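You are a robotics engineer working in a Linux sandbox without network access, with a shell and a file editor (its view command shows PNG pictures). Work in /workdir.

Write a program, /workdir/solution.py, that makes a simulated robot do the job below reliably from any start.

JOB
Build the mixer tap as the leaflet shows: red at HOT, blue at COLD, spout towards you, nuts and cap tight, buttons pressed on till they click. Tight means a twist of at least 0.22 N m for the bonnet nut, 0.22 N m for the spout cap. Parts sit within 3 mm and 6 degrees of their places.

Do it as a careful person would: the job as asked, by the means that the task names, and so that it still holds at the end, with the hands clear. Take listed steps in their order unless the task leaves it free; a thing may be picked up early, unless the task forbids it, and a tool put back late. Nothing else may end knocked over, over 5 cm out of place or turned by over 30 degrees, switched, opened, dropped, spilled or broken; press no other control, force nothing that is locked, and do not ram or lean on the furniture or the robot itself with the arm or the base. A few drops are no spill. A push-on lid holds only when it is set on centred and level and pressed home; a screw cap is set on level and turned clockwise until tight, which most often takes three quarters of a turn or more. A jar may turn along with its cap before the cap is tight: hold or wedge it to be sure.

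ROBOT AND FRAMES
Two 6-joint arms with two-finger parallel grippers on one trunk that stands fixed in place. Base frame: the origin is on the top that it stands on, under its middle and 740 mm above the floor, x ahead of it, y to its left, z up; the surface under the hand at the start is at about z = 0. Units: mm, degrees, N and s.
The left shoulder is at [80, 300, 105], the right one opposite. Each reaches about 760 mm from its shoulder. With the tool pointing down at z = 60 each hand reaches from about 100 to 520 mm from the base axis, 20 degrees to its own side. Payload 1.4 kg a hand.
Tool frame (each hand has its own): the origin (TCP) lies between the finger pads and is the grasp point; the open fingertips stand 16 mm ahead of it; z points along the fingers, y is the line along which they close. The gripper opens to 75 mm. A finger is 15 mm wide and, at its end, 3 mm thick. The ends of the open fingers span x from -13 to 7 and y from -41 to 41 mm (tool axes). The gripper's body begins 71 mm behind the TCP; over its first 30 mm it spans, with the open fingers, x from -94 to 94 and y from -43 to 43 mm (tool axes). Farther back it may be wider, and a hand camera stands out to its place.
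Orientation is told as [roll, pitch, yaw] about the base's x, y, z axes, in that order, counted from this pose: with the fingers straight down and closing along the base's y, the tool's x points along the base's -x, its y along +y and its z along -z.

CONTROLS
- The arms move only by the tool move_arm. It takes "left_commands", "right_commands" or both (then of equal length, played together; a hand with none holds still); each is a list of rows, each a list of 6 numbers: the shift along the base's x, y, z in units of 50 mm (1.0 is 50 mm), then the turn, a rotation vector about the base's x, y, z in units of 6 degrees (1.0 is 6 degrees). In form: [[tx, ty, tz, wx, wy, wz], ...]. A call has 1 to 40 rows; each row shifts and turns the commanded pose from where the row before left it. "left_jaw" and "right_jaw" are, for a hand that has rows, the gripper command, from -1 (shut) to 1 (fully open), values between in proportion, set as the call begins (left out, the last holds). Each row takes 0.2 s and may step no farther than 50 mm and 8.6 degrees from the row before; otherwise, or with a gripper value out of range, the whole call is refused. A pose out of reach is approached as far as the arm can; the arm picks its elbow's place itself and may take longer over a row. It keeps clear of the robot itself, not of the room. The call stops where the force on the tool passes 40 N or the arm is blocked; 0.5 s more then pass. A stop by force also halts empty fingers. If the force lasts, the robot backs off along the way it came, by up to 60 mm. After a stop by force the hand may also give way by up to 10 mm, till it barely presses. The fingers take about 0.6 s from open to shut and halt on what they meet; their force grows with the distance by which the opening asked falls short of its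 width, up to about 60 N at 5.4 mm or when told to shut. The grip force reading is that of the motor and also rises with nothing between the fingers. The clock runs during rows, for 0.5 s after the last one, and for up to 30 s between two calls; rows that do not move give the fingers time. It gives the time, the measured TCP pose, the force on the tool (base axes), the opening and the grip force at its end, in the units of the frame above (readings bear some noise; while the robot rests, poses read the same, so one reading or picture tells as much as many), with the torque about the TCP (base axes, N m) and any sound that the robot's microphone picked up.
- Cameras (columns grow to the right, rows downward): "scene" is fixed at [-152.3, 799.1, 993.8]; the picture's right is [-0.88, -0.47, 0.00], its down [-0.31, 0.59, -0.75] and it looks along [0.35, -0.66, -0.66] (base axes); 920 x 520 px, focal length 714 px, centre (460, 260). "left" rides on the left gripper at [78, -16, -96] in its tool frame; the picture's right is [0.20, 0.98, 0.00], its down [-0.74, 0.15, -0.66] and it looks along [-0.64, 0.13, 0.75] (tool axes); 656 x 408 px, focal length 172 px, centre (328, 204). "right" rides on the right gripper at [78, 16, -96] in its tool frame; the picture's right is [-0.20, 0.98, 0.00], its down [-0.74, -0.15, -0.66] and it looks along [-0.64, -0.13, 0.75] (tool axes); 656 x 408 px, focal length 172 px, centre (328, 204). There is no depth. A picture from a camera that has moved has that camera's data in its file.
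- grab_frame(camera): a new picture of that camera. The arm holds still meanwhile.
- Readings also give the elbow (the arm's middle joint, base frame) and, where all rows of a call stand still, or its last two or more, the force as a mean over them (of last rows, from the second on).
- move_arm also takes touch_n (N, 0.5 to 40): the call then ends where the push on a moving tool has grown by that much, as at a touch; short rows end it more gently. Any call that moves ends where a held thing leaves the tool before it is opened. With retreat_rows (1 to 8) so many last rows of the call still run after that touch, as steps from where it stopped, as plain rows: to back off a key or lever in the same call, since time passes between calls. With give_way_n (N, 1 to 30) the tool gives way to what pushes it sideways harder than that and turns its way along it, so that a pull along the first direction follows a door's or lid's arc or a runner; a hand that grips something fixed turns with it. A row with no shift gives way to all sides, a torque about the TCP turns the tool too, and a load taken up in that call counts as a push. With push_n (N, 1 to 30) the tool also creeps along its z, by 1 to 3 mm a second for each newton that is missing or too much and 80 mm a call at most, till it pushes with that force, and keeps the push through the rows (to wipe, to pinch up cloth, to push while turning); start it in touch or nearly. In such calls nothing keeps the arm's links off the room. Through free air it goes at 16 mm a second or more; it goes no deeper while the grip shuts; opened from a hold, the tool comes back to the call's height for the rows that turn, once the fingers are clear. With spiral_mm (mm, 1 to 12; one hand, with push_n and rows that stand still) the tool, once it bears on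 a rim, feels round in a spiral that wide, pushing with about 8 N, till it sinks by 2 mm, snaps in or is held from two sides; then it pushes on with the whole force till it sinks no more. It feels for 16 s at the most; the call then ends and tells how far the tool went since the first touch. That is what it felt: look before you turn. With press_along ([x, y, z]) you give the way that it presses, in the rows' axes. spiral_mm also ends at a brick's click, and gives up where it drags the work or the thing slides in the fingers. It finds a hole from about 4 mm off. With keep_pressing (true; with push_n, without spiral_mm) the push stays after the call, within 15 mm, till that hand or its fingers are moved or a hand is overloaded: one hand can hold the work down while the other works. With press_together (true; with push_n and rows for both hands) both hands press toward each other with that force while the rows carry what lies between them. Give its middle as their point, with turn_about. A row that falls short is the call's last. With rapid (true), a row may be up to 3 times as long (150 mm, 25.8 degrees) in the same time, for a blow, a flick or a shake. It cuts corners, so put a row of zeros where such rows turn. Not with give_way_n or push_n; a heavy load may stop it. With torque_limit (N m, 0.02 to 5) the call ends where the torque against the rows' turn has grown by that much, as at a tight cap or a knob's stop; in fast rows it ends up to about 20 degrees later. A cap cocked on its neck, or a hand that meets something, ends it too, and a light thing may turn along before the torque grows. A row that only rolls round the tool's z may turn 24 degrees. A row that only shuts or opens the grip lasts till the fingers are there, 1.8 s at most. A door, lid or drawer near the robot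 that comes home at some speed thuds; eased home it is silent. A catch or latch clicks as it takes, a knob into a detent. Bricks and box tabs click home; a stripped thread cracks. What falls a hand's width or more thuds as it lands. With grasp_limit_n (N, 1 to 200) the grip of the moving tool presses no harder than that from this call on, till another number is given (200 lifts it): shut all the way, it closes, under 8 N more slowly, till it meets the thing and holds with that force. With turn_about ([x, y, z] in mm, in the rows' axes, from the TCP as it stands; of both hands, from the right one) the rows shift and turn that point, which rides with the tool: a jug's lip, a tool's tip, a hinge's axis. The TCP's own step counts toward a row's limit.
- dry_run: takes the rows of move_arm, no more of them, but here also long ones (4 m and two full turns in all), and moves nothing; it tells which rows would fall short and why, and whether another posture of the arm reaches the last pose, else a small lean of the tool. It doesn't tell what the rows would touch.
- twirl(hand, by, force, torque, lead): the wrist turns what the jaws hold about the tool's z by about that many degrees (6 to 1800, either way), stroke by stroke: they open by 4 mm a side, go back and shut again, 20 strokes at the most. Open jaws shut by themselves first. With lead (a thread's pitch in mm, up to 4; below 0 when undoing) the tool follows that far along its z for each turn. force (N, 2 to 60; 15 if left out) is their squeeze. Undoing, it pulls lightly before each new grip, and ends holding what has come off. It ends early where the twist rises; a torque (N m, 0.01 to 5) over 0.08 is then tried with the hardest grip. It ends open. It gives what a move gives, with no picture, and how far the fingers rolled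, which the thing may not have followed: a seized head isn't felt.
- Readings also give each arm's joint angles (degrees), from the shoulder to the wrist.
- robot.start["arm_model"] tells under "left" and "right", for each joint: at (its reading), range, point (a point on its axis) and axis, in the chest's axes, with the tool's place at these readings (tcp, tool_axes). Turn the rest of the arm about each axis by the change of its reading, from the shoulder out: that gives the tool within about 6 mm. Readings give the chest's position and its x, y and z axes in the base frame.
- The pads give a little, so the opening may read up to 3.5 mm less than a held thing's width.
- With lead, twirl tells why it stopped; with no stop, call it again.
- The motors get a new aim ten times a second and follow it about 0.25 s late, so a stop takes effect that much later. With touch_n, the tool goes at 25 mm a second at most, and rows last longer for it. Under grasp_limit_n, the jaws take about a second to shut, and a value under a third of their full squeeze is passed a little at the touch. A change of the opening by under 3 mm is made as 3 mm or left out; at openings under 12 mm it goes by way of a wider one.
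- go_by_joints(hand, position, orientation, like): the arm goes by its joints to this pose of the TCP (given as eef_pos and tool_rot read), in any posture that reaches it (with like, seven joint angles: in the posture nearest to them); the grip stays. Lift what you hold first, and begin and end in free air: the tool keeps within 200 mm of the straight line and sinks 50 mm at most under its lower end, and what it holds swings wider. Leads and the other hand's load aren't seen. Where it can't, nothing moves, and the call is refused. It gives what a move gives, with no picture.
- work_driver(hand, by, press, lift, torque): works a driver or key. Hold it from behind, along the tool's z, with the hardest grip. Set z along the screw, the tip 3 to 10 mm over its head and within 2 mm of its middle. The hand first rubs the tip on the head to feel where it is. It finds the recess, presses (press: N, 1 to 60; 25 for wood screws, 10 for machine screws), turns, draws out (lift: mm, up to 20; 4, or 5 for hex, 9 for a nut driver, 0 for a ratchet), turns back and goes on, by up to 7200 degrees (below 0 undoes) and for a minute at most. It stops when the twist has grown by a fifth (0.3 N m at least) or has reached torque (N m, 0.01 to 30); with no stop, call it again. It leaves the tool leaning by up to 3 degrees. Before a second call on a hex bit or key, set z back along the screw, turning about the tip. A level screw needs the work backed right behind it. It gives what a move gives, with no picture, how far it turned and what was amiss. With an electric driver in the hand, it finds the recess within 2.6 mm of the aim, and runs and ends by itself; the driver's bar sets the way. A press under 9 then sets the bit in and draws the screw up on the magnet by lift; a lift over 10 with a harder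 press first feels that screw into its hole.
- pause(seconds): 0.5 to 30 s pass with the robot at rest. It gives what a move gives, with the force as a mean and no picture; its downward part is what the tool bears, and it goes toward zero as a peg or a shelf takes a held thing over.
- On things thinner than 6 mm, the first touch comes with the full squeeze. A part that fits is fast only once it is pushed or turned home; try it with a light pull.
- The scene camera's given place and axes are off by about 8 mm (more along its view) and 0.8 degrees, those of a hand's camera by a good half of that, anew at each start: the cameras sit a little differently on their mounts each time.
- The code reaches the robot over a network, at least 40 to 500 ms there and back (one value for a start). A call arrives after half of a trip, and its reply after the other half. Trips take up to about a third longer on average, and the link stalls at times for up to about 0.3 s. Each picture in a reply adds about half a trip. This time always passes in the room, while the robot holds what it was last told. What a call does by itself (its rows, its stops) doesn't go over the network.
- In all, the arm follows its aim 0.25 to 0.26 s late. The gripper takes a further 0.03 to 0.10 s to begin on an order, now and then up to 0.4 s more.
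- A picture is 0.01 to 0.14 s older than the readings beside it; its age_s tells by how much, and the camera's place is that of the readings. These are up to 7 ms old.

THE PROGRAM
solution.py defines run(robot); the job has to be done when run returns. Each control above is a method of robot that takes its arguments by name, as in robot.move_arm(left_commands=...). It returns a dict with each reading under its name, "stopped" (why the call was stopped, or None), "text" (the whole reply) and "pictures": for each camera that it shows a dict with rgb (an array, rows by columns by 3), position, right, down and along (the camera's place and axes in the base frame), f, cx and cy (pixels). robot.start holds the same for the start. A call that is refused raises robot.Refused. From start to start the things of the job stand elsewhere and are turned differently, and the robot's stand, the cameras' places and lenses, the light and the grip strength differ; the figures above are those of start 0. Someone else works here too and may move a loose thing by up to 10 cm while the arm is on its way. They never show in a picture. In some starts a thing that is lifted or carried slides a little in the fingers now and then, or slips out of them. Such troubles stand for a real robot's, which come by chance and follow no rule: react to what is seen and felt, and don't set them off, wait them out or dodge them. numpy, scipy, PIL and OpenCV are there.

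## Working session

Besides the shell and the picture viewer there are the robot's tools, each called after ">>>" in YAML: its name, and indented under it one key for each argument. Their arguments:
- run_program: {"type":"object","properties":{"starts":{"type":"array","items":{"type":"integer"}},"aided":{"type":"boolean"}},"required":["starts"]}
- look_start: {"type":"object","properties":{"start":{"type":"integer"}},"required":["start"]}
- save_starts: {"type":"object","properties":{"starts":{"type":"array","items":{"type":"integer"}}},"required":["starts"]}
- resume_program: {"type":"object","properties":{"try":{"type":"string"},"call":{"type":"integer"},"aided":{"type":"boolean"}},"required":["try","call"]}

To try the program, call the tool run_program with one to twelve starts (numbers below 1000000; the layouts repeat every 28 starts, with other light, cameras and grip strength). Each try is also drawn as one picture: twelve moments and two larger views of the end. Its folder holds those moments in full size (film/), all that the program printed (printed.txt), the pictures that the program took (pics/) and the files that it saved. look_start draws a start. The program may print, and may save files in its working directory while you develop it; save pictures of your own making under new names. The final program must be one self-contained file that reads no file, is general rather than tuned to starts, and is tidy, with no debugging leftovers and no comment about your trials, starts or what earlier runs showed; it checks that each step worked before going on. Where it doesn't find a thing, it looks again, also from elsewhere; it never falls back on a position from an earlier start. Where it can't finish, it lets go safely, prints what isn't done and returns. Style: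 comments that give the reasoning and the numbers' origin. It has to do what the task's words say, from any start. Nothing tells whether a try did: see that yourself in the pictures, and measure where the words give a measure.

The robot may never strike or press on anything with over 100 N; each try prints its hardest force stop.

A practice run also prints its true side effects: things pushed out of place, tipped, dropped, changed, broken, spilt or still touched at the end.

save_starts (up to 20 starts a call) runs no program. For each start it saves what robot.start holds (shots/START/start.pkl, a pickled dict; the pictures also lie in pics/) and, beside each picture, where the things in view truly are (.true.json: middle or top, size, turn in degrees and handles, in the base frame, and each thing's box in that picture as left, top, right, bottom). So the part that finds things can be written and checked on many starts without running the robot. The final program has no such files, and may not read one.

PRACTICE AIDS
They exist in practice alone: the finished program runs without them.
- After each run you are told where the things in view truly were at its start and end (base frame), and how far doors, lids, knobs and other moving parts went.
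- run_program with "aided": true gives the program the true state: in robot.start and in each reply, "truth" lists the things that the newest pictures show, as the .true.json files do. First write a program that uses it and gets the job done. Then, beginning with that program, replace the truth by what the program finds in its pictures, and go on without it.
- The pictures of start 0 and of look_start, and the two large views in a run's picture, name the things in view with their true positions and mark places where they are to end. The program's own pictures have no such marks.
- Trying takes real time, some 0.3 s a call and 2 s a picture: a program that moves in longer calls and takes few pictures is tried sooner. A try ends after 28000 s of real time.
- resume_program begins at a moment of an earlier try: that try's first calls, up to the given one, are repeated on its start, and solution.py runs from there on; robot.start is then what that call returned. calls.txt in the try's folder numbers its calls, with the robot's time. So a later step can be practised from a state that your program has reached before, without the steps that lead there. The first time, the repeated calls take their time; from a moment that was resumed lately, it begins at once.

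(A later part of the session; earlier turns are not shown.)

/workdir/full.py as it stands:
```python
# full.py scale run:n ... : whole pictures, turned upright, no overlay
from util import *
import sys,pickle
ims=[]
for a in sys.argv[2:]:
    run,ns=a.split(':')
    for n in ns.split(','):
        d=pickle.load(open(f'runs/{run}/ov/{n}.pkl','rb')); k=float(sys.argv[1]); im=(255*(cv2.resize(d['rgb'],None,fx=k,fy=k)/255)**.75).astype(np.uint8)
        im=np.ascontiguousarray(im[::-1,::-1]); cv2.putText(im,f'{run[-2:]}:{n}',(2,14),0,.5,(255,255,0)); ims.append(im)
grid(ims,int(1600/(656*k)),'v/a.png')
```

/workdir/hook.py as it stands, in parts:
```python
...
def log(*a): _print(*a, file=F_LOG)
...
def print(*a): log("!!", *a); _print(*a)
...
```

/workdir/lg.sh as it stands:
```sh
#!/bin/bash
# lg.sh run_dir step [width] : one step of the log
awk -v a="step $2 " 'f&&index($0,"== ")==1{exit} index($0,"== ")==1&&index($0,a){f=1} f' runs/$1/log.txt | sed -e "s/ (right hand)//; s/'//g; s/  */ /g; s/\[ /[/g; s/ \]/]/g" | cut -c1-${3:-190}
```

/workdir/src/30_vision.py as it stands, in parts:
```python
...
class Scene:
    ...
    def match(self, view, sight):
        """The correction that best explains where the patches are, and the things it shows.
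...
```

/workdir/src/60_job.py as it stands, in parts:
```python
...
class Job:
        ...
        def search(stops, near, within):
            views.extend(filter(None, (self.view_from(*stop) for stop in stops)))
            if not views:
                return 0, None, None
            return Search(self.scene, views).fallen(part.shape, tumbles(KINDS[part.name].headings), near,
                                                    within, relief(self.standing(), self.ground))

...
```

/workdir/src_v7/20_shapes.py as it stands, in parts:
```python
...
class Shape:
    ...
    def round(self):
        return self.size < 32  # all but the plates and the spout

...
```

>>> run_program:
  starts: [168,172,175,179,182,183,184,185,186,187,188]

```text
start 168: the program ran to its end; ended at 2611 s after 1209 calls; force stops 0; side effects: none; picture: runs/026_start168/film.png
truly, at the start (base frame, mm): base plate middle [346.0, 127.0, 17.0], turned 0.0 degrees; deck cover middle [319.0, 34.0, 8.0], turned -2.0 degrees; valve seat middle [247.0, -67.0, 5.0], turned -112.0 degrees; hot cartridge middle [177.0, 208.0, 39.0], turned -77.0 degrees; bell cover middle [436.0, -212.0, 17.0], turned -94.0 degrees; tap knob middle [406.0, 213.0, 12.0], turned -86.0 degrees; bearing ring middle [179.0, -267.0, 4.0], turned -93.0 degrees; valve seat middle [207.0, -111.0, 5.0], turned -82.0 degrees; cold cartridge middle [275.0, 231.0, 39.0], turned -77.0 degrees; bell cover middle [428.0, -311.0, 17.0], turned -74.0 degrees; tap knob middle [492.0, 201.0, 12.0], turned -78.0 degrees; bearing ring middle [243.0, -336.0, 4.0], turned -85.0 degrees; diverter middle [226.0, 219.0, 21.0], turned -77.0 degrees; spout middle [482.0, -395.0, 40.0], turned -89.0 degrees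; bonnet nut middle [426.0, -40.0, 7.0], turned -89.0 degrees; hot button middle [175.0, -201.0, 6.0], turned -121.0 degrees
truly, at the end (base frame, mm): base plate middle [322.0, -190.0, 33.0], turned 90.0 degrees; deck cover middle [323.0, -191.0, 43.0], turned 90.0 degrees; bell cover middle [322.0, -91.0, 68.0], turned -54.0 degrees; tap knob middle [323.0, -90.0, 96.0], turned 161.0 degrees; bearing ring middle [323.0, -190.0, 55.0], turned -63.0 degrees; bell cover middle [322.0, -289.0, 68.0], turned -138.0 degrees; tap knob middle [323.0, -290.0, 96.0], turned 106.0 degrees; bearing ring middle [324.0, -190.0, 95.0], turned -112.0 degrees; diverter middle [323.0, -190.0, 95.0], turned 179.0 degrees; spout middle [251.0, -189.0, 91.0], turned -91.0 degrees; hot button middle [323.0, -90.0, 114.0], turned 73.0 degrees; cold button middle [323.0, -290.0, 114.0], turned -155.0 degrees; spout cap middle [323.0, -190.0, 110.0], turned -101.0 degrees; buffer middle [278.0, 310.0, 21.0], turned 0.0 degrees; fridge door middle [328.0, 560.0, 46.0], turned -90.0 degrees; drilled block middle [229.0, 219.0, 8.0], turned -77.0 degrees
Trouble: the base plate was dropped on purpose.
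Trouble: the hot cartridge was dropped on purpose.
Trouble: the cold cartridge was dropped on purpose.
Trouble: the bell cover was dropped on purpose.
Trouble: the tap knob was dropped on purpose.
Trouble: the tap knob slipped out of the fingers.
Trouble: the hot button was dropped on purpose.
Trouble: the hot button is not where it should be.
Trouble: the cold button is not where it was.
Trouble: the spout was dropped on purpose.
Trouble: the bearing ring was dropped on purpose.
The tap is built.

start 172: the program ran to its end; ended at 1690 s after 651 calls; force stops 0; side effects: none; picture: runs/026_start172/film.png
truly, at the start (base frame, mm): base plate middle [328.0, 118.0, 17.0], turned 4.0 degrees; deck cover middle [311.0, 33.0, 8.0], turned 1.0 degrees; valve seat middle [160.0, -112.0, 5.0], turned -71.0 degrees; hot cartridge middle [229.0, 225.0, 39.0], turned -100.0 degrees; bell cover middle [415.0, -225.0, 17.0], turned -91.0 degrees; tap knob middle [390.0, 227.0, 12.0], turned -85.0 degrees; bearing ring middle [193.0, -267.0, 4.0], turned -62.0 degrees; valve seat middle [232.0, -55.0, 5.0], turned -115.0 degrees; cold cartridge middle [328.0, 208.0, 39.0], turned -100.0 degrees; bell cover middle [423.0, -330.0, 17.0], turned -69.0 degrees; tap knob middle [575.0, 160.0, 12.0], turned -80.0 degrees; bearing ring middle [244.0, -356.0, 4.0], turned -76.0 degrees; diverter middle [279.0, 216.0, 21.0], turned -100.0 degrees; spout middle [380.0, -438.0, 40.0], turned -89.0 degrees; bonnet nut middle [413.0, -71.0, 7.0], turned -91.0 degrees; hot button middle [185.0, -161.0, 6.0], turned -108.0 degrees
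truly, at the end (base frame, mm): base plate middle [323.0, -189.0, 33.0], turned 90.0 degrees; deck cover middle [323.0, -190.0, 43.0], turned 90.0 degrees; hot cartridge middle [323.0, -90.0, 81.0], turned -156.0 degrees; bell cover middle [323.0, -90.0, 68.0], turned -27.0 degrees; tap knob middle [-16.0, 90.0, 22.0], turned -178.0 degrees; bearing ring middle [193.0, -267.0, 4.0], turned -62.0 degrees; cold cartridge middle [323.0, -290.0, 81.0], turned 159.0 degrees; bell cover middle [323.0, -290.0, 68.0], turned -79.0 degrees; tap knob middle [575.0, 160.0, 12.0], turned -80.0 degrees; bearing ring middle [244.0, -356.0, 4.0], turned -76.0 degrees; diverter middle [280.0, 217.0, 20.0], turned -100.0 degrees; spout middle [380.0, -438.0, 40.0], turned -89.0 degrees; hot button middle [185.0, -161.0, 6.0], turned -108.0 degrees; cold button middle [230.0, -168.0, 6.0], turned -117.0 degrees; spout cap middle [153.0, -404.0, 11.0], turned -81.0 degrees; buffer middle [278.0, 310.0, 21.0], turned 0.0 degrees
Trouble: the base plate was dropped on purpose.
Trouble: the bonnet nut was dropped on purpose.
Trouble: the tap knob is not where it was.
Trouble: the tap knob was dropped on purpose.
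Giving up: the tap knob is nowhere to be seen.
Not done: tap knob, tap knob, hot button, cold button, diverter, bearing ring, spout, bearing ring, spout cap.

start 175: the program ran to its end; ended at 1666 s after 788 calls; force stops 0; side effects: none; picture: runs/026_start175/film.png
truly, at the start (base frame, mm): base plate middle [343.0, 113.0, 17.0], turned 0.0 degrees; deck cover middle [349.0, 25.0, 8.0], turned 2.0 degrees; valve seat middle [171.0, -114.0, 5.0], turned -74.0 degrees; hot cartridge middle [213.0, 233.0, 39.0], turned -119.0 degrees; bell cover middle [456.0, -241.0, 17.0], turned -87.0 degrees; tap knob middle [401.0, 204.0, 12.0], turned -107.0 degrees; bearing ring middle [201.0, -262.0, 4.0], turned -90.0 degrees; valve seat middle [230.0, -82.0, 5.0], turned -101.0 degrees; cold cartridge middle [300.0, 185.0, 39.0], turned -119.0 degrees; bell cover middle [417.0, -328.0, 17.0], turned -94.0 degrees; tap knob middle [484.0, 189.0, 12.0], turned -87.0 degrees; bearing ring middle [240.0, -376.0, 4.0], turned -76.0 degrees; diverter middle [257.0, 209.0, 21.0], turned -119.0 degrees; spout middle [381.0, -422.0, 40.0], turned -101.0 degrees; bonnet nut middle [430.0, -67.0, 7.0], turned -85.0 degrees; hot button middle [190.0, -167.0, 6.0], turned -91.0 degrees
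truly, at the end (base frame, mm): base plate middle [323.0, -189.0, 33.0], turned 90.0 degrees; deck cover middle [322.0, -190.0, 43.0], turned 90.0 degrees; bell cover middle [322.0, -91.0, 68.0], turned -152.0 degrees; tap knob middle [323.0, -90.0, 96.0], turned 133.0 degrees; bearing ring middle [323.0, -190.0, 55.0], turned -125.0 degrees; bell cover middle [322.0, -290.0, 68.0], turned -105.0 degrees; tap knob middle [323.0, -290.0, 96.0], turned 94.0 degrees; bearing ring middle [244.0, -1.0, 4.0], turned 9.0 degrees; diverter middle [323.0, -190.0, 95.0], turned 135.0 degrees; spout middle [387.0, -422.0, 40.0], turned -101.0 degrees; hot button middle [323.0, -90.0, 114.0], turned -96.0 degrees; cold button middle [323.0, -290.0, 114.0], turned -168.0 degrees; spout cap middle [157.0, -349.0, 11.0], turned -77.0 degrees; buffer middle [278.0, 310.0, 21.0], turned 0.0 degrees; wooden stand middle [388.0, -423.0, 17.0], turned -101.0 degrees; fridge door middle [328.0, 560.0, 46.0], turned -90.0 degrees
Trouble: the cold button is not where it was.
Trouble: the valve seat was dropped on purpose.
Trouble: the valve seat was dropped on purpose.
Trouble: the tap knob slipped out of the fingers.
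Trouble: the spout was dropped on purpose.
Trouble: the right hand finds no way to [ 455. -434.   63.].
Trouble: the right hand finds no way to [ 455. -434.   63.].
Trouble: the right hand finds no way to [ 455. -434.   63.].
Trouble: the right hand finds no way to [ 402. -421.   67.].
Trouble: the right hand finds no way to [ 402. -421.   67.].
Trouble: the right hand finds no way to [ 402. -421.   67.].
Trouble: the right hand finds no way to [ 402. -421.   67.].
Trouble: neither hand could take the spout as it lay.
Trouble: neither hand could take the spout as it lay.
Giving up: the spout could not be mounted.
Not done: spout, bearing ring, spout cap.

start 179: the program ran to its end; ended at 1895 s after 1024 calls; force stops 2, the hardest at 58 N; side effects: none; picture: runs/026_start179/film.png
truly, at the start (base frame, mm): base plate middle [343.0, 113.0, 17.0], turned 0.0 degrees; deck cover middle [296.0, 31.0, 8.0], turned -1.0 degrees; valve seat middle [180.0, -110.0, 5.0], turned -114.0 degrees; hot cartridge middle [155.0, 186.0, 39.0], turned -90.0 degrees; bell cover middle [465.0, -224.0, 17.0], turned -90.0 degrees; tap knob middle [334.0, 227.0, 12.0], turned -94.0 degrees; bearing ring middle [176.0, -228.0, 4.0], turned -108.0 degrees; valve seat middle [222.0, -58.0, 5.0], turned -65.0 degrees; cold cartridge middle [255.0, 186.0, 39.0], turned -90.0 degrees; bell cover middle [415.0, -325.0, 17.0], turned -85.0 degrees; tap knob middle [590.0, 175.0, 12.0], turned -71.0 degrees; bearing ring middle [232.0, -390.0, 4.0], turned -118.0 degrees; diverter middle [205.0, 186.0, 21.0], turned -90.0 degrees; spout middle [389.0, -435.0, 40.0], turned -91.0 degrees; bonnet nut middle [469.0, -58.0, 7.0], turned -80.0 degrees; hot button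 middle [241.0, -108.0, 6.0], turned -101.0 degrees
truly, at the end (base frame, mm): base plate middle [324.0, -190.0, 33.0], turned 90.0 degrees; deck cover middle [323.0, -191.0, 43.0], turned 90.0 degrees; bell cover middle [323.0, -90.0, 68.0], turned -19.0 degrees; tap knob middle [323.0, -89.0, 96.0], turned -169.0 degrees; bearing ring middle [323.0, -190.0, 55.0], turned -91.0 degrees; bell cover middle [323.0, -291.0, 68.0], turned -101.0 degrees; tap knob middle [323.0, -290.0, 96.0], turned -165.0 degrees; bearing ring middle [324.0, -190.0, 95.0], turned -81.0 degrees; diverter middle [323.0, -190.0, 95.0], turned 103.0 degrees; spout middle [251.0, -189.0, 91.0], turned -91.0 degrees; hot button middle [323.0, -90.0, 114.0], turned -145.0 degrees; cold button middle [323.0, -290.0, 114.0], turned 85.0 degrees; spout cap middle [323.0, -190.0, 110.0], turned 179.0 degrees; buffer middle [278.0, 310.0, 21.0], turned 0.0 degrees; fridge door middle [328.0, 560.0, 46.0], turned -90.0 degrees; wooden stand middle [393.0, -435.0, 17.0], turned -91.0 degrees
Trouble: the valve seat was dropped on purpose.
Trouble: the bell cover was dropped on purpose.
Trouble: the tap knob was dropped on purpose.
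Trouble: the cold button was dropped on purpose.
Trouble: the diverter was dropped on purpose.
Trouble: the right hand was stopped on its way (stopped in row 12 (right hand): the force on the tool passed its limit at 58 N (the readings are from after the stop); the commanded pose is now the measured one).
Trouble: the right hand was stopped on its way (stopped in row 5 (right hand): the force on the tool passed its limit at 50 N (the readings are from after the stop); the commanded pose is now the measured one).
The tap is built.

start 182: the program ran to its end; ended at 2680 s after 1428 calls; force stops 0; side effects: none; picture: runs/026_start182/film.png
truly, at the start (base frame, mm): base plate middle [335.0, 116.0, 17.0], turned 0.0 degrees; deck cover middle [326.0, 15.0, 8.0], turned 3.0 degrees; valve seat middle [180.0, -74.0, 5.0], turned -113.0 degrees; hot cartridge middle [235.0, 206.0, 39.0], turned -100.0 degrees; bell cover middle [424.0, -235.0, 17.0], turned -79.0 degrees; tap knob middle [404.0, 229.0, 12.0], turned -80.0 degrees; bearing ring middle [166.0, -215.0, 4.0], turned -85.0 degrees; valve seat middle [219.0, -116.0, 5.0], turned -119.0 degrees; cold cartridge middle [333.0, 188.0, 39.0], turned -100.0 degrees; bell cover middle [418.0, -336.0, 17.0], turned -98.0 degrees; tap knob middle [527.0, 120.0, 12.0], turned -111.0 degrees; bearing ring middle [156.0, -300.0, 4.0], turned -69.0 degrees; diverter middle [284.0, 197.0, 21.0], turned -100.0 degrees; spout middle [383.0, -414.0, 40.0], turned -91.0 degrees; bonnet nut middle [422.0, -73.0, 7.0], turned -98.0 degrees; hot button middle [235.0, -69.0, 6.0], turned -111.0 degrees
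truly, at the end (base frame, mm): base plate middle [323.0, -189.0, 33.0], turned 90.0 degrees; deck cover middle [323.0, -191.0, 43.0], turned 90.0 degrees; bell cover middle [323.0, -91.0, 68.0], turned -50.0 degrees; tap knob middle [323.0, -290.0, 96.0], turned 179.0 degrees; bearing ring middle [323.0, -190.0, 55.0], turned -81.0 degrees; bell cover middle [322.0, -290.0, 68.0], turned -104.0 degrees; tap knob middle [323.0, -90.0, 96.0], turned -128.0 degrees; bearing ring middle [323.0, -190.0, 96.0], turned -20.0 degrees; diverter middle [323.0, -190.0, 95.0], turned -161.0 degrees; spout middle [250.0, -190.0, 88.0], turned -90.0 degrees; hot button middle [323.0, -90.0, 114.0], turned -156.0 degrees; cold button middle [323.0, -290.0, 114.0], turned -139.0 degrees; spout cap middle [217.0, -19.0, 11.0], turned 65.0 degrees; buffer middle [278.0, 310.0, 21.0], turned 0.0 degrees; wooden stand middle [387.0, -419.0, 17.0], turned -90.0 degrees; fridge door middle [328.0, 560.0, 46.0], turned -90.0 degrees
Trouble: the base plate was dropped on purpose.
Trouble: the bonnet nut was dropped on purpose.
Trouble: the tap knob is not where it was.
Trouble: the diverter was dropped on purpose.
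Trouble: the spout was dropped on purpose.
Trouble: the spout cap was dropped on purpose.
Trouble: the spout cap is not where it should be.
Trouble: the spout cap is not where it was.
Trouble: the spout cap is not where it was.
Trouble: the spout cap is not where it was.
Trouble: the spout cap is not where it was.
Trouble: the spout cap is not where it was.
Trouble: the spout cap is not where it was.
Trouble: the spout cap is not where it was.
Trouble: the spout cap is not where it was.
Giving up: the spout cap could not be mounted.
Not done: spout cap.

start 183: the program ran to its end; ended at 426 s after 227 calls; force stops 0; side effects: none; picture: runs/026_start183/film.png
truly, at the start (base frame, mm): base plate middle [318.0, 124.0, 17.0], turned 2.0 degrees; deck cover middle [333.0, 17.0, 8.0], turned 7.0 degrees; hot cartridge middle [162.0, 239.0, 39.0], turned -97.0 degrees; bell cover middle [415.0, -240.0, 17.0], turned -96.0 degrees; tap knob middle [346.0, 213.0, 12.0], turned -60.0 degrees; bearing ring middle [175.0, -208.0, 4.0], turned -75.0 degrees; cold cartridge middle [262.0, 226.0, 39.0], turned -97.0 degrees; bell cover middle [455.0, -315.0, 17.0], turned -91.0 degrees; tap knob middle [529.0, 151.0, 12.0], turned -94.0 degrees; bearing ring middle [209.0, -297.0, 4.0], turned -58.0 degrees; spout middle [449.0, -407.0, 40.0], turned -76.0 degrees; bonnet nut middle [413.0, -72.0, 7.0], turned -104.0 degrees; bonnet nut middle [418.0, -138.0, 7.0], turned -60.0 degrees; spout cap middle [285.0, -414.0, 11.0], turned -113.0 degrees; oil tin middle [398.0, 308.0, 11.0], turned -90.0 degrees; buffer middle [278.0, 310.0, 21.0], turned 0.0 degrees
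truly, at the end (base frame, mm): base plate middle [323.0, -189.0, 33.0], turned 90.0 degrees; deck cover middle [323.0, -191.0, 43.0], turned 90.0 degrees; hot cartridge middle [162.0, 239.0, 39.0], turned -97.0 degrees; bell cover middle [415.0, -240.0, 17.0], turned -96.0 degrees; tap knob middle [346.0, 213.0, 12.0], turned -60.0 degrees; bearing ring middle [175.0, -208.0, 4.0], turned -75.0 degrees; valve seat middle [287.0, -235.0, 39.0], turned -96.0 degrees; cold cartridge middle [262.0, 226.0, 39.0], turned -97.0 degrees; bell cover middle [455.0, -315.0, 17.0], turned -91.0 degrees; tap knob middle [529.0, 151.0, 12.0], turned -94.0 degrees; bearing ring middle [209.0, -297.0, 4.0], turned -58.0 degrees; diverter middle [212.0, 233.0, 21.0], turned -97.0 degrees; spout middle [449.0, -407.0, 40.0], turned -76.0 degrees; bonnet nut middle [413.0, -72.0, 7.0], turned -104.0 degrees; hot button middle [234.0, -154.0, 6.0], turned -78.0 degrees; bonnet nut middle [418.0, -138.0, 7.0], turned -60.0 degrees
Trouble: the valve seat was dropped on purpose.
Trouble: the valve seat is not where it was.
Giving up: the valve seat is nowhere to be seen.
Not done: valve seat, hot cartridge, cold cartridge, bonnet nut, bonnet nut, bell cover, bell cover, tap knob, tap knob, hot button, cold button, diverter, bearing ring, spout, bearing ring, spout cap.

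start 184: the program ran to its end; ended at 2710 s after 1187 calls; force stops 0; side effects: none; picture: runs/026_start184/film.png
truly, at the start (base frame, mm): base plate middle [309.0, 109.0, 17.0], turned 1.0 degrees; deck cover middle [268.0, 19.0, 8.0], turned 0.0 degrees; valve seat middle [152.0, -96.0, 5.0], turned -123.0 degrees; hot cartridge middle [209.0, 186.0, 39.0], turned -82.0 degrees; bell cover middle [419.0, -220.0, 17.0], turned -103.0 degrees; tap knob middle [383.0, 192.0, 12.0], turned -102.0 degrees; bearing ring middle [209.0, -268.0, 4.0], turned -127.0 degrees; valve seat middle [197.0, -73.0, 5.0], turned -84.0 degrees; cold cartridge middle [308.0, 200.0, 39.0], turned -82.0 degrees; bell cover middle [411.0, -296.0, 17.0], turned -95.0 degrees; tap knob middle [543.0, 157.0, 12.0], turned -109.0 degrees; diverter middle [258.0, 193.0, 21.0], turned -82.0 degrees; spout middle [373.0, -405.0, 40.0], turned -101.0 degrees; bonnet nut middle [463.0, -34.0, 7.0], turned -88.0 degrees; hot button middle [210.0, -118.0, 6.0], turned -98.0 degrees; bonnet nut middle [459.0, -115.0, 7.0], turned -89.0 degrees
truly, at the end (base frame, mm): base plate middle [323.0, -189.0, 33.0], turned 90.0 degrees; deck cover middle [323.0, -191.0, 43.0], turned 90.0 degrees; bell cover middle [322.0, -90.0, 68.0], turned -98.0 degrees; tap knob middle [323.0, -91.0, 96.0], turned 141.0 degrees; bearing ring middle [322.0, -190.0, 55.0], turned 142.0 degrees; bell cover middle [322.0, -290.0, 68.0], turned -75.0 degrees; tap knob middle [322.0, -290.0, 96.0], turned 140.0 degrees; bearing ring middle [324.0, -190.0, 95.0], turned -27.0 degrees; spout middle [251.0, -188.0, 91.0], turned -92.0 degrees; hot button middle [323.0, -90.0, 114.0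], turned -126.0 degrees; cold button middle [323.0, -290.0, 114.0], turned -115.0 degrees; spout cap middle [323.0, -190.0, 110.0], turned -12.0 degrees; buffer middle [278.0, 310.0, 21.0], turned 0.0 degrees; wooden stand middle [376.0, -416.0, 17.0], turned -97.0 degrees; fridge door middle [328.0, 560.0, 46.0], turned -90.0 degrees; oil tin middle [398.0, 308.0, 11.0], turned -90.0 degrees
Trouble: the base plate was dropped on purpose.
Trouble: the valve seat slipped out of the fingers.
Trouble: the tap knob is not where it was.
Trouble: the bell cover slipped out of the fingers.
Trouble: the hot button was dropped on purpose.
Trouble: the bearing ring was dropped on purpose.
Trouble: the spout was dropped on purpose.
Trouble: the fingers did not close on the spout.
Trouble: the spout cap was dropped on purpose.
The tap is built.

start 185: the program ran to its end; ended at 2316 s after 1168 calls; force stops 0; side effects: none; picture: runs/026_start185/film.png
truly, at the start (base frame, mm): base plate middle [343.0, 113.0, 17.0], turned 0.0 degrees; deck cover middle [306.0, 36.0, 8.0], turned 1.0 degrees; valve seat middle [155.0, -153.0, 5.0], turned -88.0 degrees; hot cartridge middle [236.0, 181.0, 39.0], turned -80.0 degrees; bell cover middle [450.0, -234.0, 17.0], turned -81.0 degrees; tap knob middle [402.0, 212.0, 12.0], turned -86.0 degrees; bearing ring middle [171.0, -206.0, 4.0], turned -108.0 degrees; valve seat middle [248.0, -104.0, 5.0], turned -75.0 degrees; cold cartridge middle [334.0, 198.0, 39.0], turned -80.0 degrees; bell cover middle [438.0, -310.0, 17.0], turned -90.0 degrees; tap knob middle [533.0, 173.0, 12.0], turned -69.0 degrees; bearing ring middle [234.0, -322.0, 4.0], turned -88.0 degrees; diverter middle [285.0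, 190.0, 21.0], turned -80.0 degrees; spout middle [394.0, -407.0, 40.0], turned -72.0 degrees; bonnet nut middle [427.0, -69.0, 7.0], turned -99.0 degrees; hot button middle [251.0, -256.0, 6.0], turned -82.0 degrees
truly, at the end (base frame, mm): base plate middle [323.0, -189.0, 33.0], turned 90.0 degrees; deck cover middle [323.0, -189.0, 43.0], turned 90.0 degrees; bell cover middle [322.0, -91.0, 68.0], turned -41.0 degrees; tap knob middle [323.0, -90.0, 96.0], turned 156.0 degrees; bearing ring middle [323.0, -190.0, 55.0], turned -105.0 degrees; bell cover middle [323.0, -289.0, 68.0], turned -90.0 degrees; tap knob middle [323.0, -290.0, 96.0], turned -172.0 degrees; bearing ring middle [324.0, -191.0, 95.0], turned 3.0 degrees; spout middle [251.0, -189.0, 91.0], turned -92.0 degrees; hot button middle [323.0, -90.0, 114.0], turned -136.0 degrees; cold button middle [323.0, -290.0, 114.0], turned -153.0 degrees; spout cap middle [323.0, -190.0, 110.0], turned -39.0 degrees; buffer middle [278.0, 310.0, 21.0], turned 0.0 degrees; fridge door middle [328.0, 560.0, 46.0], turned -90.0 degrees; wooden stand middle [394.0, -407.0, 17.0], turned -72.0 degrees; oil tin middle [398.0, 308.0, 11.0], turned -90.0 degrees
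Trouble: the base plate was dropped on purpose.
Trouble: the valve seat slipped out of the fingers.
Trouble: the hot cartridge was dropped on purpose.
Trouble: the cold button slipped out of the fingers.
Trouble: the spout was dropped on purpose.
Trouble: the left hand cannot reach [215.  20.  60.].
The tap is built.

start 186: the program ran to its end; ended at 2165 s after 1017 calls; force stops 0; side effects: none; picture: runs/026_start186/film.png
truly, at the start (base frame, mm): base plate middle [343.0, 113.0, 17.0], turned 0.0 degrees; deck cover middle [324.0, 23.0, 8.0], turned 7.0 degrees; valve seat middle [194.0, -50.0, 5.0], turned -66.0 degrees; bell cover middle [435.0, -229.0, 17.0], turned -89.0 degrees; tap knob middle [377.0, 209.0, 12.0], turned -78.0 degrees; bearing ring middle [158.0, -176.0, 4.0], turned -77.0 degrees; valve seat middle [237.0, -89.0, 5.0], turned -91.0 degrees; cold cartridge middle [291.0, 227.0, 39.0], turned -69.0 degrees; bell cover middle [434.0, -313.0, 17.0], turned -114.0 degrees; tap knob middle [504.0, 220.0, 12.0], turned -58.0 degrees; bearing ring middle [162.0, -256.0, 4.0], turned -68.0 degrees; spout middle [403.0, -429.0, 40.0], turned -95.0 degrees; bonnet nut middle [426.0, -73.0, 7.0], turned -103.0 degrees; hot button middle [234.0, -164.0, 6.0], turned -65.0 degrees; bonnet nut middle [447.0, -157.0, 7.0], turned -109.0 degrees; cold button middle [221.0, -214.0, 6.0], turned -94.0 degrees
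truly, at the end (base frame, mm): base plate middle [323.0, -190.0, 33.0], turned 90.0 degrees; deck cover middle [323.0, -190.0, 43.0], turned 90.0 degrees; bell cover middle [322.0, -89.0, 67.0], turned -129.0 degrees; tap knob middle [323.0, -89.0, 96.0], turned 160.0 degrees; bearing ring middle [323.0, -190.0, 55.0], turned -89.0 degrees; bell cover middle [322.0, -290.0, 67.0], turned -108.0 degrees; tap knob middle [322.0, -290.0, 96.0], turned -151.0 degrees; bearing ring middle [324.0, -190.0, 95.0], turned -29.0 degrees; spout middle [251.0, -188.0, 91.0], turned -92.0 degrees; hot button middle [323.0, -90.0, 114.0], turned -115.0 degrees; cold button middle [323.0, -290.0, 114.0], turned -160.0 degrees; spout cap middle [323.0, -190.0, 110.0], turned -25.0 degrees; buffer middle [278.0, 310.0, 21.0], turned 0.0 degrees; wooden stand middle [406.0, -430.0, 17.0], turned -95.0 degrees; drilled block middle [248.0, 208.0, 8.0], turned -68.0 degrees; oil tin middle [398.0, 308.0, 11.0], turned -90.0 degrees
Trouble: the tap knob was dropped on purpose.
Trouble: the right hand was stopped on its way (out of reach).
Trouble: the right hand cannot reach [ 473. -432.   58.].
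Trouble: the right hand cannot reach [ 473. -432.   58.].
Trouble: the spout was dropped on purpose.
The tap is built.

start 187: the program ran to its end; ended at 2465 s after 1115 calls; force stops 0; side effects: none; picture: runs/026_start187/film.png
truly, at the start (base frame, mm): base plate middle [340.0, 116.0, 17.0], turned -1.0 degrees; deck cover middle [319.0, 20.0, 8.0], turned 2.0 degrees; valve seat middle [174.0, -176.0, 5.0], turned -68.0 degrees; hot cartridge middle [172.0, 197.0, 39.0], turned -69.0 degrees; bell cover middle [421.0, -239.0, 17.0], turned -90.0 degrees; tap knob middle [391.0, 228.0, 12.0], turned -78.0 degrees; bearing ring middle [173.0, -247.0, 4.0], turned -83.0 degrees; valve seat middle [204.0, -117.0, 5.0], turned -118.0 degrees; bell cover middle [421.0, -330.0, 17.0], turned -98.0 degrees; tap knob middle [546.0, 199.0, 12.0], turned -107.0 degrees; bearing ring middle [213.0, -350.0, 4.0], turned -112.0 degrees; diverter middle [219.0, 215.0, 21.0], turned -69.0 degrees; spout middle [466.0, -412.0, 40.0], turned -84.0 degrees; bonnet nut middle [417.0, -80.0, 7.0], turned -71.0 degrees; hot button middle [250.0, -138.0, 6.0], turned -81.0 degrees; bonnet nut middle [423.0, -155.0, 7.0], turned -86.0 degrees
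truly, at the end (base frame, mm): base plate middle [323.0, -190.0, 33.0], turned 90.0 degrees; deck cover middle [323.0, -190.0, 43.0], turned 90.0 degrees; bell cover middle [322.0, -90.0, 68.0], turned -60.0 degrees; tap knob middle [323.0, -90.0, 96.0], turned -93.0 degrees; bearing ring middle [323.0, -190.0, 55.0], turned -59.0 degrees; bell cover middle [322.0, -290.0, 68.0], turned -108.0 degrees; tap knob middle [323.0, -290.0, 96.0], turned 143.0 degrees; bearing ring middle [324.0, -190.0, 95.0], turned -56.0 degrees; diverter middle [323.0, -190.0, 95.0], turned -169.0 degrees; spout middle [251.0, -188.0, 91.0], turned -92.0 degrees; hot button middle [323.0, -90.0, 114.0], turned -95.0 degrees; cold button middle [323.0, -290.0, 114.0], turned -171.0 degrees; spout cap middle [323.0, -190.0, 110.0], turned -78.0 degrees; buffer middle [278.0, 310.0, 21.0], turned 0.0 degrees; fridge door middle [328.0, 560.0, 46.0], turned -90.0 degrees; drilled block middle [221.0, 215.0, 8.0], turned -68.0 degrees
Trouble: the base plate was dropped on purpose.
Trouble: the bonnet nut was dropped on purpose.
Trouble: the bonnet nut is not where it should be.
Trouble: the bonnet nut is not where it should be.
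Trouble: the bonnet nut is not where it should be.
Trouble: the bonnet nut is not where it should be.
Trouble: the bonnet nut is not where it should be.
Trouble: the bonnet nut is not where it was.
Trouble: the bonnet nut is not where it should be.
Trouble: the bearing ring was dropped on purpose.
The tap is built.

start 188: the program ran to its end; ended at 1915 s after 973 calls; force stops 0; side effects: none; picture: runs/026_start188/film.png
truly, at the start (base frame, mm): base plate middle [329.0, 115.0, 17.0], turned -1.0 degrees; deck cover middle [309.0, 32.0, 8.0], turned 0.0 degrees; valve seat middle [163.0, -133.0, 5.0], turned -51.0 degrees; hot cartridge middle [141.0, 241.0, 39.0], turned -113.0 degrees; bell cover middle [441.0, -236.0, 17.0], turned -82.0 degrees; tap knob middle [351.0, 218.0, 12.0], turned -74.0 degrees; bearing ring middle [242.0, -271.0, 4.0], turned -88.0 degrees; valve seat middle [208.0, -71.0, 5.0], turned -61.0 degrees; cold cartridge middle [233.0, 203.0, 39.0], turned -113.0 degrees; bell cover middle [438.0, -310.0, 17.0], turned -90.0 degrees; tap knob middle [516.0, 161.0, 12.0], turned -61.0 degrees; diverter middle [187.0, 222.0, 21.0], turned -113.0 degrees; spout middle [411.0, -378.0, 40.0], turned -91.0 degrees; bonnet nut middle [409.0, -59.0, 7.0], turned -89.0 degrees; hot button middle [179.0, -202.0, 6.0], turned -73.0 degrees; bonnet nut middle [414.0, -152.0, 7.0], turned -92.0 degrees
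truly, at the end (base frame, mm): base plate middle [323.0, -190.0, 33.0], turned 90.0 degrees; deck cover middle [323.0, -191.0, 43.0], turned 90.0 degrees; bell cover middle [322.0, -90.0, 68.0], turned -52.0 degrees; tap knob middle [323.0, -290.0, 96.0], turned 133.0 degrees; bearing ring middle [322.0, -190.0, 55.0], turned -159.0 degrees; bell cover middle [322.0, -290.0, 68.0], turned -96.0 degrees; tap knob middle [323.0, -90.0, 96.0], turned 178.0 degrees; bearing ring middle [324.0, -190.0, 95.0], turned -39.0 degrees; diverter middle [323.0, -190.0, 95.0], turned 130.0 degrees; spout middle [251.0, -189.0, 91.0], turned -91.0 degrees; hot button middle [323.0, -90.0, 114.0], turned -82.0 degrees; cold button middle [323.0, -290.0, 114.0], turned -151.0 degrees; spout cap middle [323.0, -190.0, 110.0], turned -30.0 degrees; buffer middle [278.0, 310.0, 21.0], turned 0.0 degrees; wooden stand middle [415.0, -378.0, 17.0], turned -91.0 degrees; fridge door middle [328.0, 560.0, 46.0], turned -90.0 degrees
Trouble: the base plate was dropped on purpose.
Trouble: the hot button was dropped on purpose.
Trouble: the spout slipped out of the fingers.
The tap is built.
```

```bash
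cd /workdir; cp -r src src_v8; ./lg.sh 026_start182 16 190 | grep -vE "settle|PLAN.*None|travel/|view_from" | head -70
```

```text
== spout 0.0 step 16 call 843 real 1675s
 PLAN right spout [456.7 -420.2 7.7] -> [328.2 -193.3 59.3] cost 15 tips [0. 0. 4.] take 20 0 put 20 0.0 tilt 0 0.2s
 LOOK 273 take/approach spout sup 0.72 at [131.9 -224.9 7.7] tilt [0. 0.] hd -1.9 sw 0.11 
 1618 #846 r take/approach 6 tcp [131.1 -226.1 30.8] F [0.3 0.3 -0.1] w 62.8 g 0.1
 LOOK 274 take/approach spout sup 0.72 at [131.9 -224.9 7.7] tilt [0. 0.] hd -1.9 sw 0.11 
 1621 #849 r take/take 5 {grasp_limit_n: 200, right_jaw: -1.0} tcp [131.5 -225.4 28.6] F [2.4 -0.1 6.3] w 39.8 g 58.7
 1623 #850 r take/take 4 tcp [134.3 -225.8 39.9] F [0.2 0.2 -2.7] w 39.8 g 59.3 foot [135.1 -225.7 19.1]
 LOOK 275 take/take spout sup 0.78 at [135.3 -227. 18.9] tilt [0.3 0.3] hd -1.4 sw 0.31 inhand [-0. -0.2 20.8] -1.1 {body: 0.24}
 1625 #852 r insert/travel 6 tcp [122.7 -202.8 68.7] F [2.7 -0.3 -1.5] w 39.8 g 59.5 foot [123.3 -202.9 47.9]
 DROP spout [448.4 -398.1 47.9]
 1627 #853 r insert/travel 5 {right_jaw: 0.25} tcp [90.7 -154.9 131.] F [-0.6 0.5 -1.1] w 46.8 g 0.0 foot [91. -155. 110.3]
!! Trouble: the spout was dropped on purpose.
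 SEEK 6 spout [416.8 -349.7 110.3] 130 [276, 277, 278]
 FALLEN 3 0.68 [450.3 -383.3 21.5] axis [-0.25, 0.97, 0.0] hd 11 47s
 SEEK 7 spout [450.3 -383.3 21.5] 50 [276, 277, 278, 279, 280, 281]
 FALLEN 6 0.66 [449.8 -383.5 20.5] axis [-0.26, 0.96, -0.01] hd 11 49s
 PLAN right spout [450.3 -383.3 20.1] -> [296. 22. 20.2] cost 16 tips [-60. 0. 28.8] take 90 85 put 90 85.0 tilt 0 0.4s
 LOOK 282 take/approach spout sup 0.59 at [125.1 -188. 20.1] tilt [-15.5 55.2] hd -69.9 sw 0.20 {tap knob: 0.31}
 1712 #868 r take/approach 6 tcp [68.1 -176.7 31.4] F [0. 0. 0.6] w 39.8 g 0.1
 LOOK 283 take/approach spout sup 0.66 at [125.1 -188. 20.3] tilt [-15.5 55.2] hd -69.7 sw 0.18 {bell cover: 0.1, tap knob: 0.0}
 1718 #873 r take/take 5 {grasp_limit_n: 200, right_jaw: -1.0} tcp [68.1 -178. 28.5] F [2. 0.7 0.4] w 18.3 g 58.4
 1720 #874 r take/take 4 tcp [69.1 -178. 40.8] F [-0.3 -0.1 -1.3] w 18.3 g 59.6 foot [126.2 -188.2 32.8]
 LOOK 284 take/take spout sup 0.69 at [127.5 -187.7 33.3] tilt [-15.2 55.2] hd -44.4 sw 0.12 inhand [-58.1 -10.3 6.] 92.4 {bell cover: 0.1, tap knob: 0.19}
 LOOK 285 move_aside/set_down spout sup 0.69 at [-35.6 217.4 32.9] tilt [-47.5 32.] hd -30.5 sw 0.07 inhand [-58. -10.3 6.1] 92.3 
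 1730 #880 r set_down/touch 6 {touch_n: 6} tcp [-88.2 182.2 27.6] F [-0.7 0.3 0.9] w 17.9 g 59.1 foot [-37.2 211.7 21.7] stopped in row 5: TOUCH
 1732 #881 r set_down/let_go 4 {right_jaw: -0.21} tcp [-88.3 182.1 27.7] F [-1.3 -1. 0.3] w 30.0 g 0.1
 1734 #882 r let_go/withdraw 6 tcp [-88.5 181.8 66.8] F [-0.4 0.1 -0.6] w 30.0 g 0.1
 LOOK 286 move_aside/set_down spout sup 0.67 at [-37.1 210.8 19.7] tilt [-46.6 32.9] hd -125.2 sw 0.01 
 SEEK 8 spout [294.4 18. 19.7] 130 [287, 288, 289]
 FALLEN 3 0.61 [293.3 17.9 21.2] axis [-0.82, 0.56, -0.06] hd 52 36s
 SEEK 9 spout [293.3 17.9 21.2] 50 [287, 288, 289, 290, 291, 292]
 FALLEN 6 0.57 [292.9 18. 20.9] axis [-0.83, 0.56, -0.03] hd 52 40s
 PLAN right spout [292.7 18.1 20.3] -> [314. 12. 3.8] cost 67 tips [-85. 0. 36.3] take 55 110 put 55 110.0 tilt 0 1.3s
 LOOK 293 take/approach spout sup 0.8 at [-38.9 210.9 20.3] tilt [-47.3 32.3] hd -53.9 sw -0.06 
 1817 #898 r take/approach 6 tcp [-122.4 167.5 28.6] F [-0.1 2.6 -1.] w 34.3 g 0.1
 LOOK 294 take/approach spout sup 0.74 at [-38.9 210.9 20.4] tilt [-47.3 32.3] hd -53.4 sw -0.07 {bell cover: 0.26, tap knob: 0.37}
 1821 #901 r take/take 5 {grasp_limit_n: 200, right_jaw: -1.0} tcp [-120. 166.8 26.2] F [-0.7 -0.3 0.7] w 17.9 g 59.0
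 1822 #902 r take/take 4 tcp [-119.9 168. 39.4] F [0.3 0.1 -2.6] w 17.9 g 58.8 foot [-38.6 211.9 34.]
 LOOK 295 take/take spout sup 0.52 at [-38.9 212.6 33.9] tilt [-47.6 31.9] hd -42.0 sw -0.45 inhand [-78. -8.4 49.8] 8.0 {bell cover: 0.38}
 LOOK 296 move_aside/set_down spout sup 0.61 at [-17.7 197.1 8.1] tilt [-10.5 2.] hd -0.7 sw -0.51 inhand [-77.7 -8.3 50.] 8.1 
 1833 #908 r set_down/touch 6 {touch_n: 6} tcp [-105.5 194. 34.5] F [-0.3 -0.2 1.5] w 17.9 g 59.0 foot [-18.2 206.4 5.5]
 1835 #909 r set_down/let_go 4 {right_jaw: -0.22} tcp [-105.1 193.8 32.8] F [0.8 0.2 -0.4] w 28.9 g 0.1
 1837 #910 r let_go/withdraw 7 tcp [-107.5 159.7 62.8] F [1.2 0.2 -0.3] w 28.9 g 0.1
 LOOK 297 move_aside/set_down spout sup 0.76 at [-18.6 207.4 4.2] tilt [-10.7 0.5] hd -0.1 sw -0.49 
 SEEK 10 spout [312.8 14.3 4.2] 130 [298, 299, 300]
 FALLEN 3 0.73 [315.2 15.8 3.8] axis [-0.18, -0.02, 0.98] hd 1 21s
 PLAN right spout [315.5 15.5 4.4] -> [328.2 -193.3 59.3] cost 15 tips [0. 0. 4.] take -10 0 put -10 0.0 tilt 0 0.5s
 LOOK 301 take/approach spout sup 0.76 at [-16.1 208.8 4.3] tilt [-10.4 -1.3] hd 1.1 sw -0.33 
 1880 #920 r take/approach 6 tcp [-19.3 208.1 29.3] F [-0.6 0.8 0.5] w 62.8 g 0.0
 LOOK 302 take/approach spout sup 0.72 at [-16.1 209.1 4.] tilt [-10.4 -1.5] hd 1.0 sw -0.25 {deck cover: 0.28, bonnet nut: 0.24, tap knob: 0.38, hot button: 0.2}
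 1884 #923 r take/take 5 {grasp_limit_n: 200, right_jaw: -1.0} tcp [-19.8 209.1 23.3] F [0.4 0.5 5.9] w 39.8 g 58.5
 1886 #924 r take/take 4 tcp [-19. 209.3 35.4] F [0.2 -0.7 -2.5] w 39.8 g 58.6 foot [-15.2 210. 16.2]
 LOOK 303 take/take spout sup 0.71 at [-15.6 210.1 15.3] tilt [-10.6 -1.8] hd 0.7 sw -0.18 inhand [0.1 -0.2 19.5] 0.0 {deck cover: 0.32, bonnet nut: 0.31}
 LOOK 304 place/insert spout sup 0.75 at [2.6 -1.5 127.] tilt [-0.6 0.5] hd -1.0 sw -0.16 inhand [0. -0.3 19.5] 0.1 {base plate: 0.38}
 LOOK 305 insert/align spout sup 0.71 at [3.8 1.1 111.9] tilt [-0.9 -0.2] hd -0.7 sw -0.16 inhand [-0. -0.3 19.4] 0.2 
 LOOK 306 insert/align spout sup 0.7 at [1.2 0.2 112.1] tilt [-0.3 -0.] hd -0.8 sw -0.16 inhand [-0. -0.3 19.4] 0.2 
 LOOK 307 insert/align spout sup 0.69 at [0.6 -0. 112.1] tilt [-0. 0.] hd -0.8 sw -0.15 inhand [-0. -0.4 19.4] 0.2 
 1903 #937 r insert/touch 14 {touch_n: 10} tcp [0.3 0.7 78.7] F [-0.4 0.8 4.2] w 39.8 g 58.3 foot [0.4 0.5 59.3] stopped in row 14: TOUCH
 LOOK 308 insert/arrived spout sup 0.62 at [-0.8 0. 59.7] tilt [-0.3 -0.2] hd -0.8 sw -0.15 inhand [0. -0.3 19.4] 0.2 
 1905 #939 r place/let_go 4 {right_jaw: 0.37} tcp [-1.1 0.4 78.9] F [1.4 -0.9 0.7] w 51.1 g 0.1
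 1907 #940 r let_go/withdraw 6 tcp [-2.6 -0. 117.5] F [0. 0.5 -0.8] w 51.1 g 0.0
 LOOK 309 mount/place spout sup 0.82 at [-0.2 0.2 60.1] tilt [-1. -0.4] hd -1.4 sw -0.03 
```

```bash
cd /workdir; ./lg.sh 026_start182 17 170 | grep -vE "settle|PLAN.*None|travel/|view_from" | tail -4;  ./lg.sh 026_start182 18 170 | grep -E "PLAN|SEEK|FALLEN|!!|LOOK.*(take|set_down)|DROP" | grep -v None | head -44; python3 full.py 1 026_start182:309 >/dev/null; ls runs/026_start182/film
```

```text
 LOOK 316 insert/arrived bearing ring sup 0.77 at [-0.1 -0.3 91.9] tilt [-0.4 -0.2] hd 49.2 sw -0.16 inhand [1.2 -0.3 17.] -0.4 
 1933 #962 r place/let_go 4 {right_jaw: 0.37} tcp [0.7 0.2 109.] F [0.6 0.6 0.5] w 51.9 g 0.2
 1934 #963 r let_go/withdraw 5 tcp [0.3 0.1 125.7] F [-0.3 -0.4 -0.7] w 51.9 g 0.0
 LOOK 317 mount/place bearing ring sup 0.74 at [-0.5 0. 92.5] tilt [-0.6 -0.3] hd 49.2 sw -0.06 
 PLAN right spout cap [240.8 -413.8 -0.3] -> [328.2 -193.3 105.9] cost 16 tips [0. 0. 3.] take 0 10 put 25 10.0 tilt 0 0.5s
 LOOK 318 take/approach spout cap sup 0.79 at [-84. -221.8 -0.3] tilt [0. 0.] hd -0.1 sw -0.10 {bonnet nut: 0.32, cold button: 0.25}
 LOOK 319 take/approach spout cap sup 0.8 at [-84.1 -221.8 -0.4] tilt [0. 0.] hd -0.1 sw -0.09 {base plate: 0.0, bonnet nut: 0.29}
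 LOOK 320 take/take spout cap sup 0.82 at [-84.1 -222. 13.3] tilt [-1. 0.3] hd -0.1 sw -0.28 inhand [0.8 -0.2 19.] -9.0 {base plate: 0.36, cold button: 0.18}
 DROP spout cap [322.3 -206. 125.9]
!! Trouble: the spout cap was dropped on purpose.
 SEEK 11 spout cap [328.7 -194.2 125.8] 130 [321, 322, 323]
 FALLEN 3 0.52 [204.8 -318.6 24.8] axis [-0.16, -0.61, -0.77] hd 150 6s
 SEEK 12 spout cap [204.8 -318.6 24.8] 50 [321, 322, 323, 324, 325, 326]
 FALLEN 6 0.84 [202.5 -326.6 19.1] axis [0.0, 0.0, -1.0] hd -180 5s
 PLAN right spout cap [202.6 -327. 19.5] -> [240. 0. 19.1] cost 9 tips [0. 0. 15.3] take 325 0 put 60 0.0 tilt 0 1.1s
 LOOK 327 take/approach spout cap sup 0.78 at [-123.5 -135.8 19.6] tilt [0. -0.] hd -0.1 sw -0.05 {base plate: 0.26}
 LOOK 328 take/approach spout cap sup 0.77 at [-123.4 -135.9 19.7] tilt [0. -0.] hd -0.1 sw -0.02 {base plate: 0.14, deck cover: 0.22, bonnet nut: 0.26, cold button: 0.38
 LOOK 329 take/take spout cap sup 0.8 at [-120.8 -136.5 35.2] tilt [0.4 -0.] hd 0.1 sw 0.09 inhand [-0.8 -0.4 0.1] 179.9 {base plate: 0.1, deck cover: 0.18}
 LOOK 330 move_aside/set_down spout cap sup 0.75 at [-91.3 192.3 31.] tilt [-0.1 0.2] hd 94.7 sw 0.10 inhand [-0.8 -0.4 0.1] 180.0 {bonnet nut: 0.14}
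 LOOK 331 move_aside/set_down spout cap sup 0.85 at [-90.9 192.3 19.1] tilt [0. -0.] hd 94.9 sw 0.16 
 SEEK 13 spout cap [240.3 0.4 19.1] 130 [332, 333, 334]
 FALLEN 3 0.73 [239.3 -2. 19.1] axis [0.0, 0.0, -1.0] hd 180 5s
 PLAN left spout cap [239.7 -1.1 19.3] -> [244. 8. 20.4] cost 73 tips [0. 0. 15.3] take 220 -40 put 145 -43.1500047653731 tilt 3 0.7s
 LOOK 335 take/approach spout cap sup 0.82 at [-91.6 190.6 19.4] tilt [0. 0.] hd 0.0 sw 0.19 
 LOOK 336 take/approach spout cap sup 0.89 at [-91.6 190.5 19.4] tilt [0. 0.] hd 0.0 sw 0.24 
 LOOK 337 take/take spout cap sup 0.94 at [-91.5 190.2 31.7] tilt [-0.7 -0.5] hd -0.1 sw 0.44 inhand [3.7 0.5 6.3] -139.1 
 LOOK 338 move_aside/set_down spout cap sup 0.85 at [-84.7 199.4 32.1] tilt [-29.8 -48.8] hd 57.7 sw 0.40 inhand [3.6 0.5 6.3] -138.8 
 LOOK 339 move_aside/set_down spout cap sup 0.19 at [-87.9 199.6 20.4] tilt [-28.6 -49.6] hd 60.0 sw 0.40 {bell cover: 0.29, spout cap: 0.19}
!! Trouble: the spout cap is not where it should be.
 SEEK 14 spout cap [243.4 7.6 20.4] 130 [340, 341, 342]
 FALLEN 3 0.72 [226.9 -18. 19.1] axis [0.0, -0.0, -1.0] hd 180 5s
 PLAN left spout cap [227. -17.3 19.2] -> [244. 8. 20.4] cost 79 tips [0. 0. 15.3] take 215 -40 put 145 -43.1500047653731 tilt 3 0.7s
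 LOOK 343 take/approach spout cap sup 0.88 at [-104. 174.2 19.3] tilt [0. 0.] hd -0.0 sw 0.30 
 LOOK 344 take/approach spout cap sup 0.91 at [-104. 174.1 19.3] tilt [0. 0.] hd -0.0 sw 0.35 {deck cover: 0.37}
 LOOK 345 take/take spout cap sup 0.91 at [-103.6 172.6 31.3] tilt [-1.1 -0.2] hd -0.2 sw 0.54 inhand [4.5 0.6 6.4] -138.7 
 LOOK 346 move_aside/set_down spout cap sup 0.82 at [-84.9 200.3 33.3] tilt [-29.5 -49.] hd 58.3 sw 0.49 inhand [4.4 0.6 6.4] -138.5 
 LOOK 347 move_aside/set_down spout cap sup 0.14 at [-87.3 199.4 20.4] tilt [-28.6 -49.6] hd 60.0 sw 0.49 {spout cap: 0.14}
!! Trouble: the spout cap is not where it was.
 SEEK 15 spout cap [244. 7.4 20.4] 130 [348, 349, 350]
 FALLEN 3 0.73 [225.8 -20.4 19.1] axis [0.0, -0.0, -1.0] hd 180 5s
 PLAN left spout cap [225.8 -19.8 19.2] -> [244. 8. 20.4] cost 80 tips [0. 0. 15.3] take 190 -40 put 145 -43.1500047653731 tilt 3 0.7s
 LOOK 351 take/approach spout cap sup 0.88 at [-105.1 171.6 19.3] tilt [0. 0.] hd -0.0 sw 0.34 
 LOOK 352 take/approach spout cap sup 0.91 at [-105.1 171.5 19.3] tilt [0. 0.] hd -0.0 sw 0.38 {deck cover: 0.39}
 LOOK 353 take/take spout cap sup 0.89 at [-104.1 170.5 33.] tilt [-0.7 0.3] hd -0.0 sw 0.54 inhand [3.1 0.6 7.6] -138.7 
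 LOOK 354 move_aside/set_down spout cap sup 0.92 at [-85.5 200.2 33.8] tilt [-29.6 -49.] hd 59.6 sw 0.50 inhand [3.1 0.6 7.6] -138.3 
 LOOK 355 move_aside/set_down spout cap sup 0.18 at [-87.8 199.1 20.4] tilt [-28.6 -49.6] hd 60.0 sw 0.50 {bell cover: 0.18, spout cap: 0.18}
!! Trouble: the spout cap is not where it was.
 SEEK 16 spout cap [243.5 7.1 20.4] 130 [356, 357, 358]
00_0s.png
01_46s.png
02_151s.png
03_238s.png
04_369s.png
05_574s.png
06_888s.png
07_1113s.png
08_1376s.png
09_1710s.png
10_2352s.png
11_2680s.png
```

```bash
cd /workdir; cat > rt.py <<'E'
# righting statistics: for each set_down with a turn, the part's slant before and the next seek's slant
import re,glob,sys,numpy as np
for f in sorted(glob.glob('runs/02[2-9]*/log.txt')+glob.glob('runs/03*/log.txt')):
    seq={}; name=None; last=None
    for l in open(f):
        m=re.match(r'  SEEK \d+ ([a-z ]+) \[',l)
        if m: name=m[1]
        m=re.match(r'  FALLEN \d+ ([\d.]+) \[(.*?)\] axis \[(.*?)\]',l)
        if m and float(m[1])>.45:
            s=round(np.degrees(np.arccos(np.clip(float(m[3].split(',')[2]),-1,1)))); q=seq.setdefault(name,[])
            if q and isinstance(q[-1],int): q[-1]=s
            else: q.append(s)
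        m=re.search(r'PLAN (\w)\w+ ([a-z ]+) \[.*cost \d+ tips .* take (\S+) (\S+) put (\S+) (\S+) tilt (\S+)',l)
        if m: last=(m[2],f'({m[4]},t{m[7]})')
        if 'set_down/let_go' in l and last and last[0] in seq: seq[last[0]].append(last[1])
        m=re.search(r'Trouble: the ([a-z ]+) (was dropped|slipped)',l)
        if m and m[1] in seq: seq[m[1]].append('|')
    for k,q in seq.items():
        if k not in('spout','base plate','deck cover') and any(isinstance(x,int) and x>(135 if len(sys.argv)<2 else 30) for x in q): print(f[5:17],k,*q)
E
python3 rt.py | sort -k2,3 | cut -c1-200
```

```text
024_start158 bell cover 180 (-35,t2) 92 | 91 (-65,t-28) 0 | 180 (-40,t2) 92 (75,t28) 0
024_start158 bonnet nut 180 (-35,t3) 89 (75,t32) 0
025_start177 bonnet nut 180 (-40,t3) 88 (70,t32) 0
026_start172 bonnet nut 180 (45,t-3) 88 (75,t32) 0
026_start187 bonnet nut 180 (45,t-3) 180 (-40,t3) 180 (-40,t3) 180 (-40,t3) 180 (-40,t3) 180 (-40,t3) 180 (-40,t3) 89 (70,t32) 0
024_start161 cold button 180 (-40,t6) 91 (70,t26) 0
025_start169 cold button 180 (45,t-6) 101 (-60,t-26) 180 (45,t-6) 84 (70,t26) 0
024_start163 diverter 180
025_start170 diverter 180
026_start182 diverter 180
026_start179 diverter 84 (-35,t-12) 180
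024_start159 diverter 88 (-55,t-12) 180
026_start168 hot button 180 (45,t-6) 87 (65,t26) 23 (30,t0)
026_start182 spout cap 180 (0,t0) 180 (-40,t3) 180 (-40,t3) 180 (-40,t3) 180 (-40,t3) 180 (-40,t3) 180 (-40,t3) 180 (-40,t3) 180 (-40,t3) 180 (-40,t3)
022_start141 valve seat 180
025_start174 valve seat 164
```

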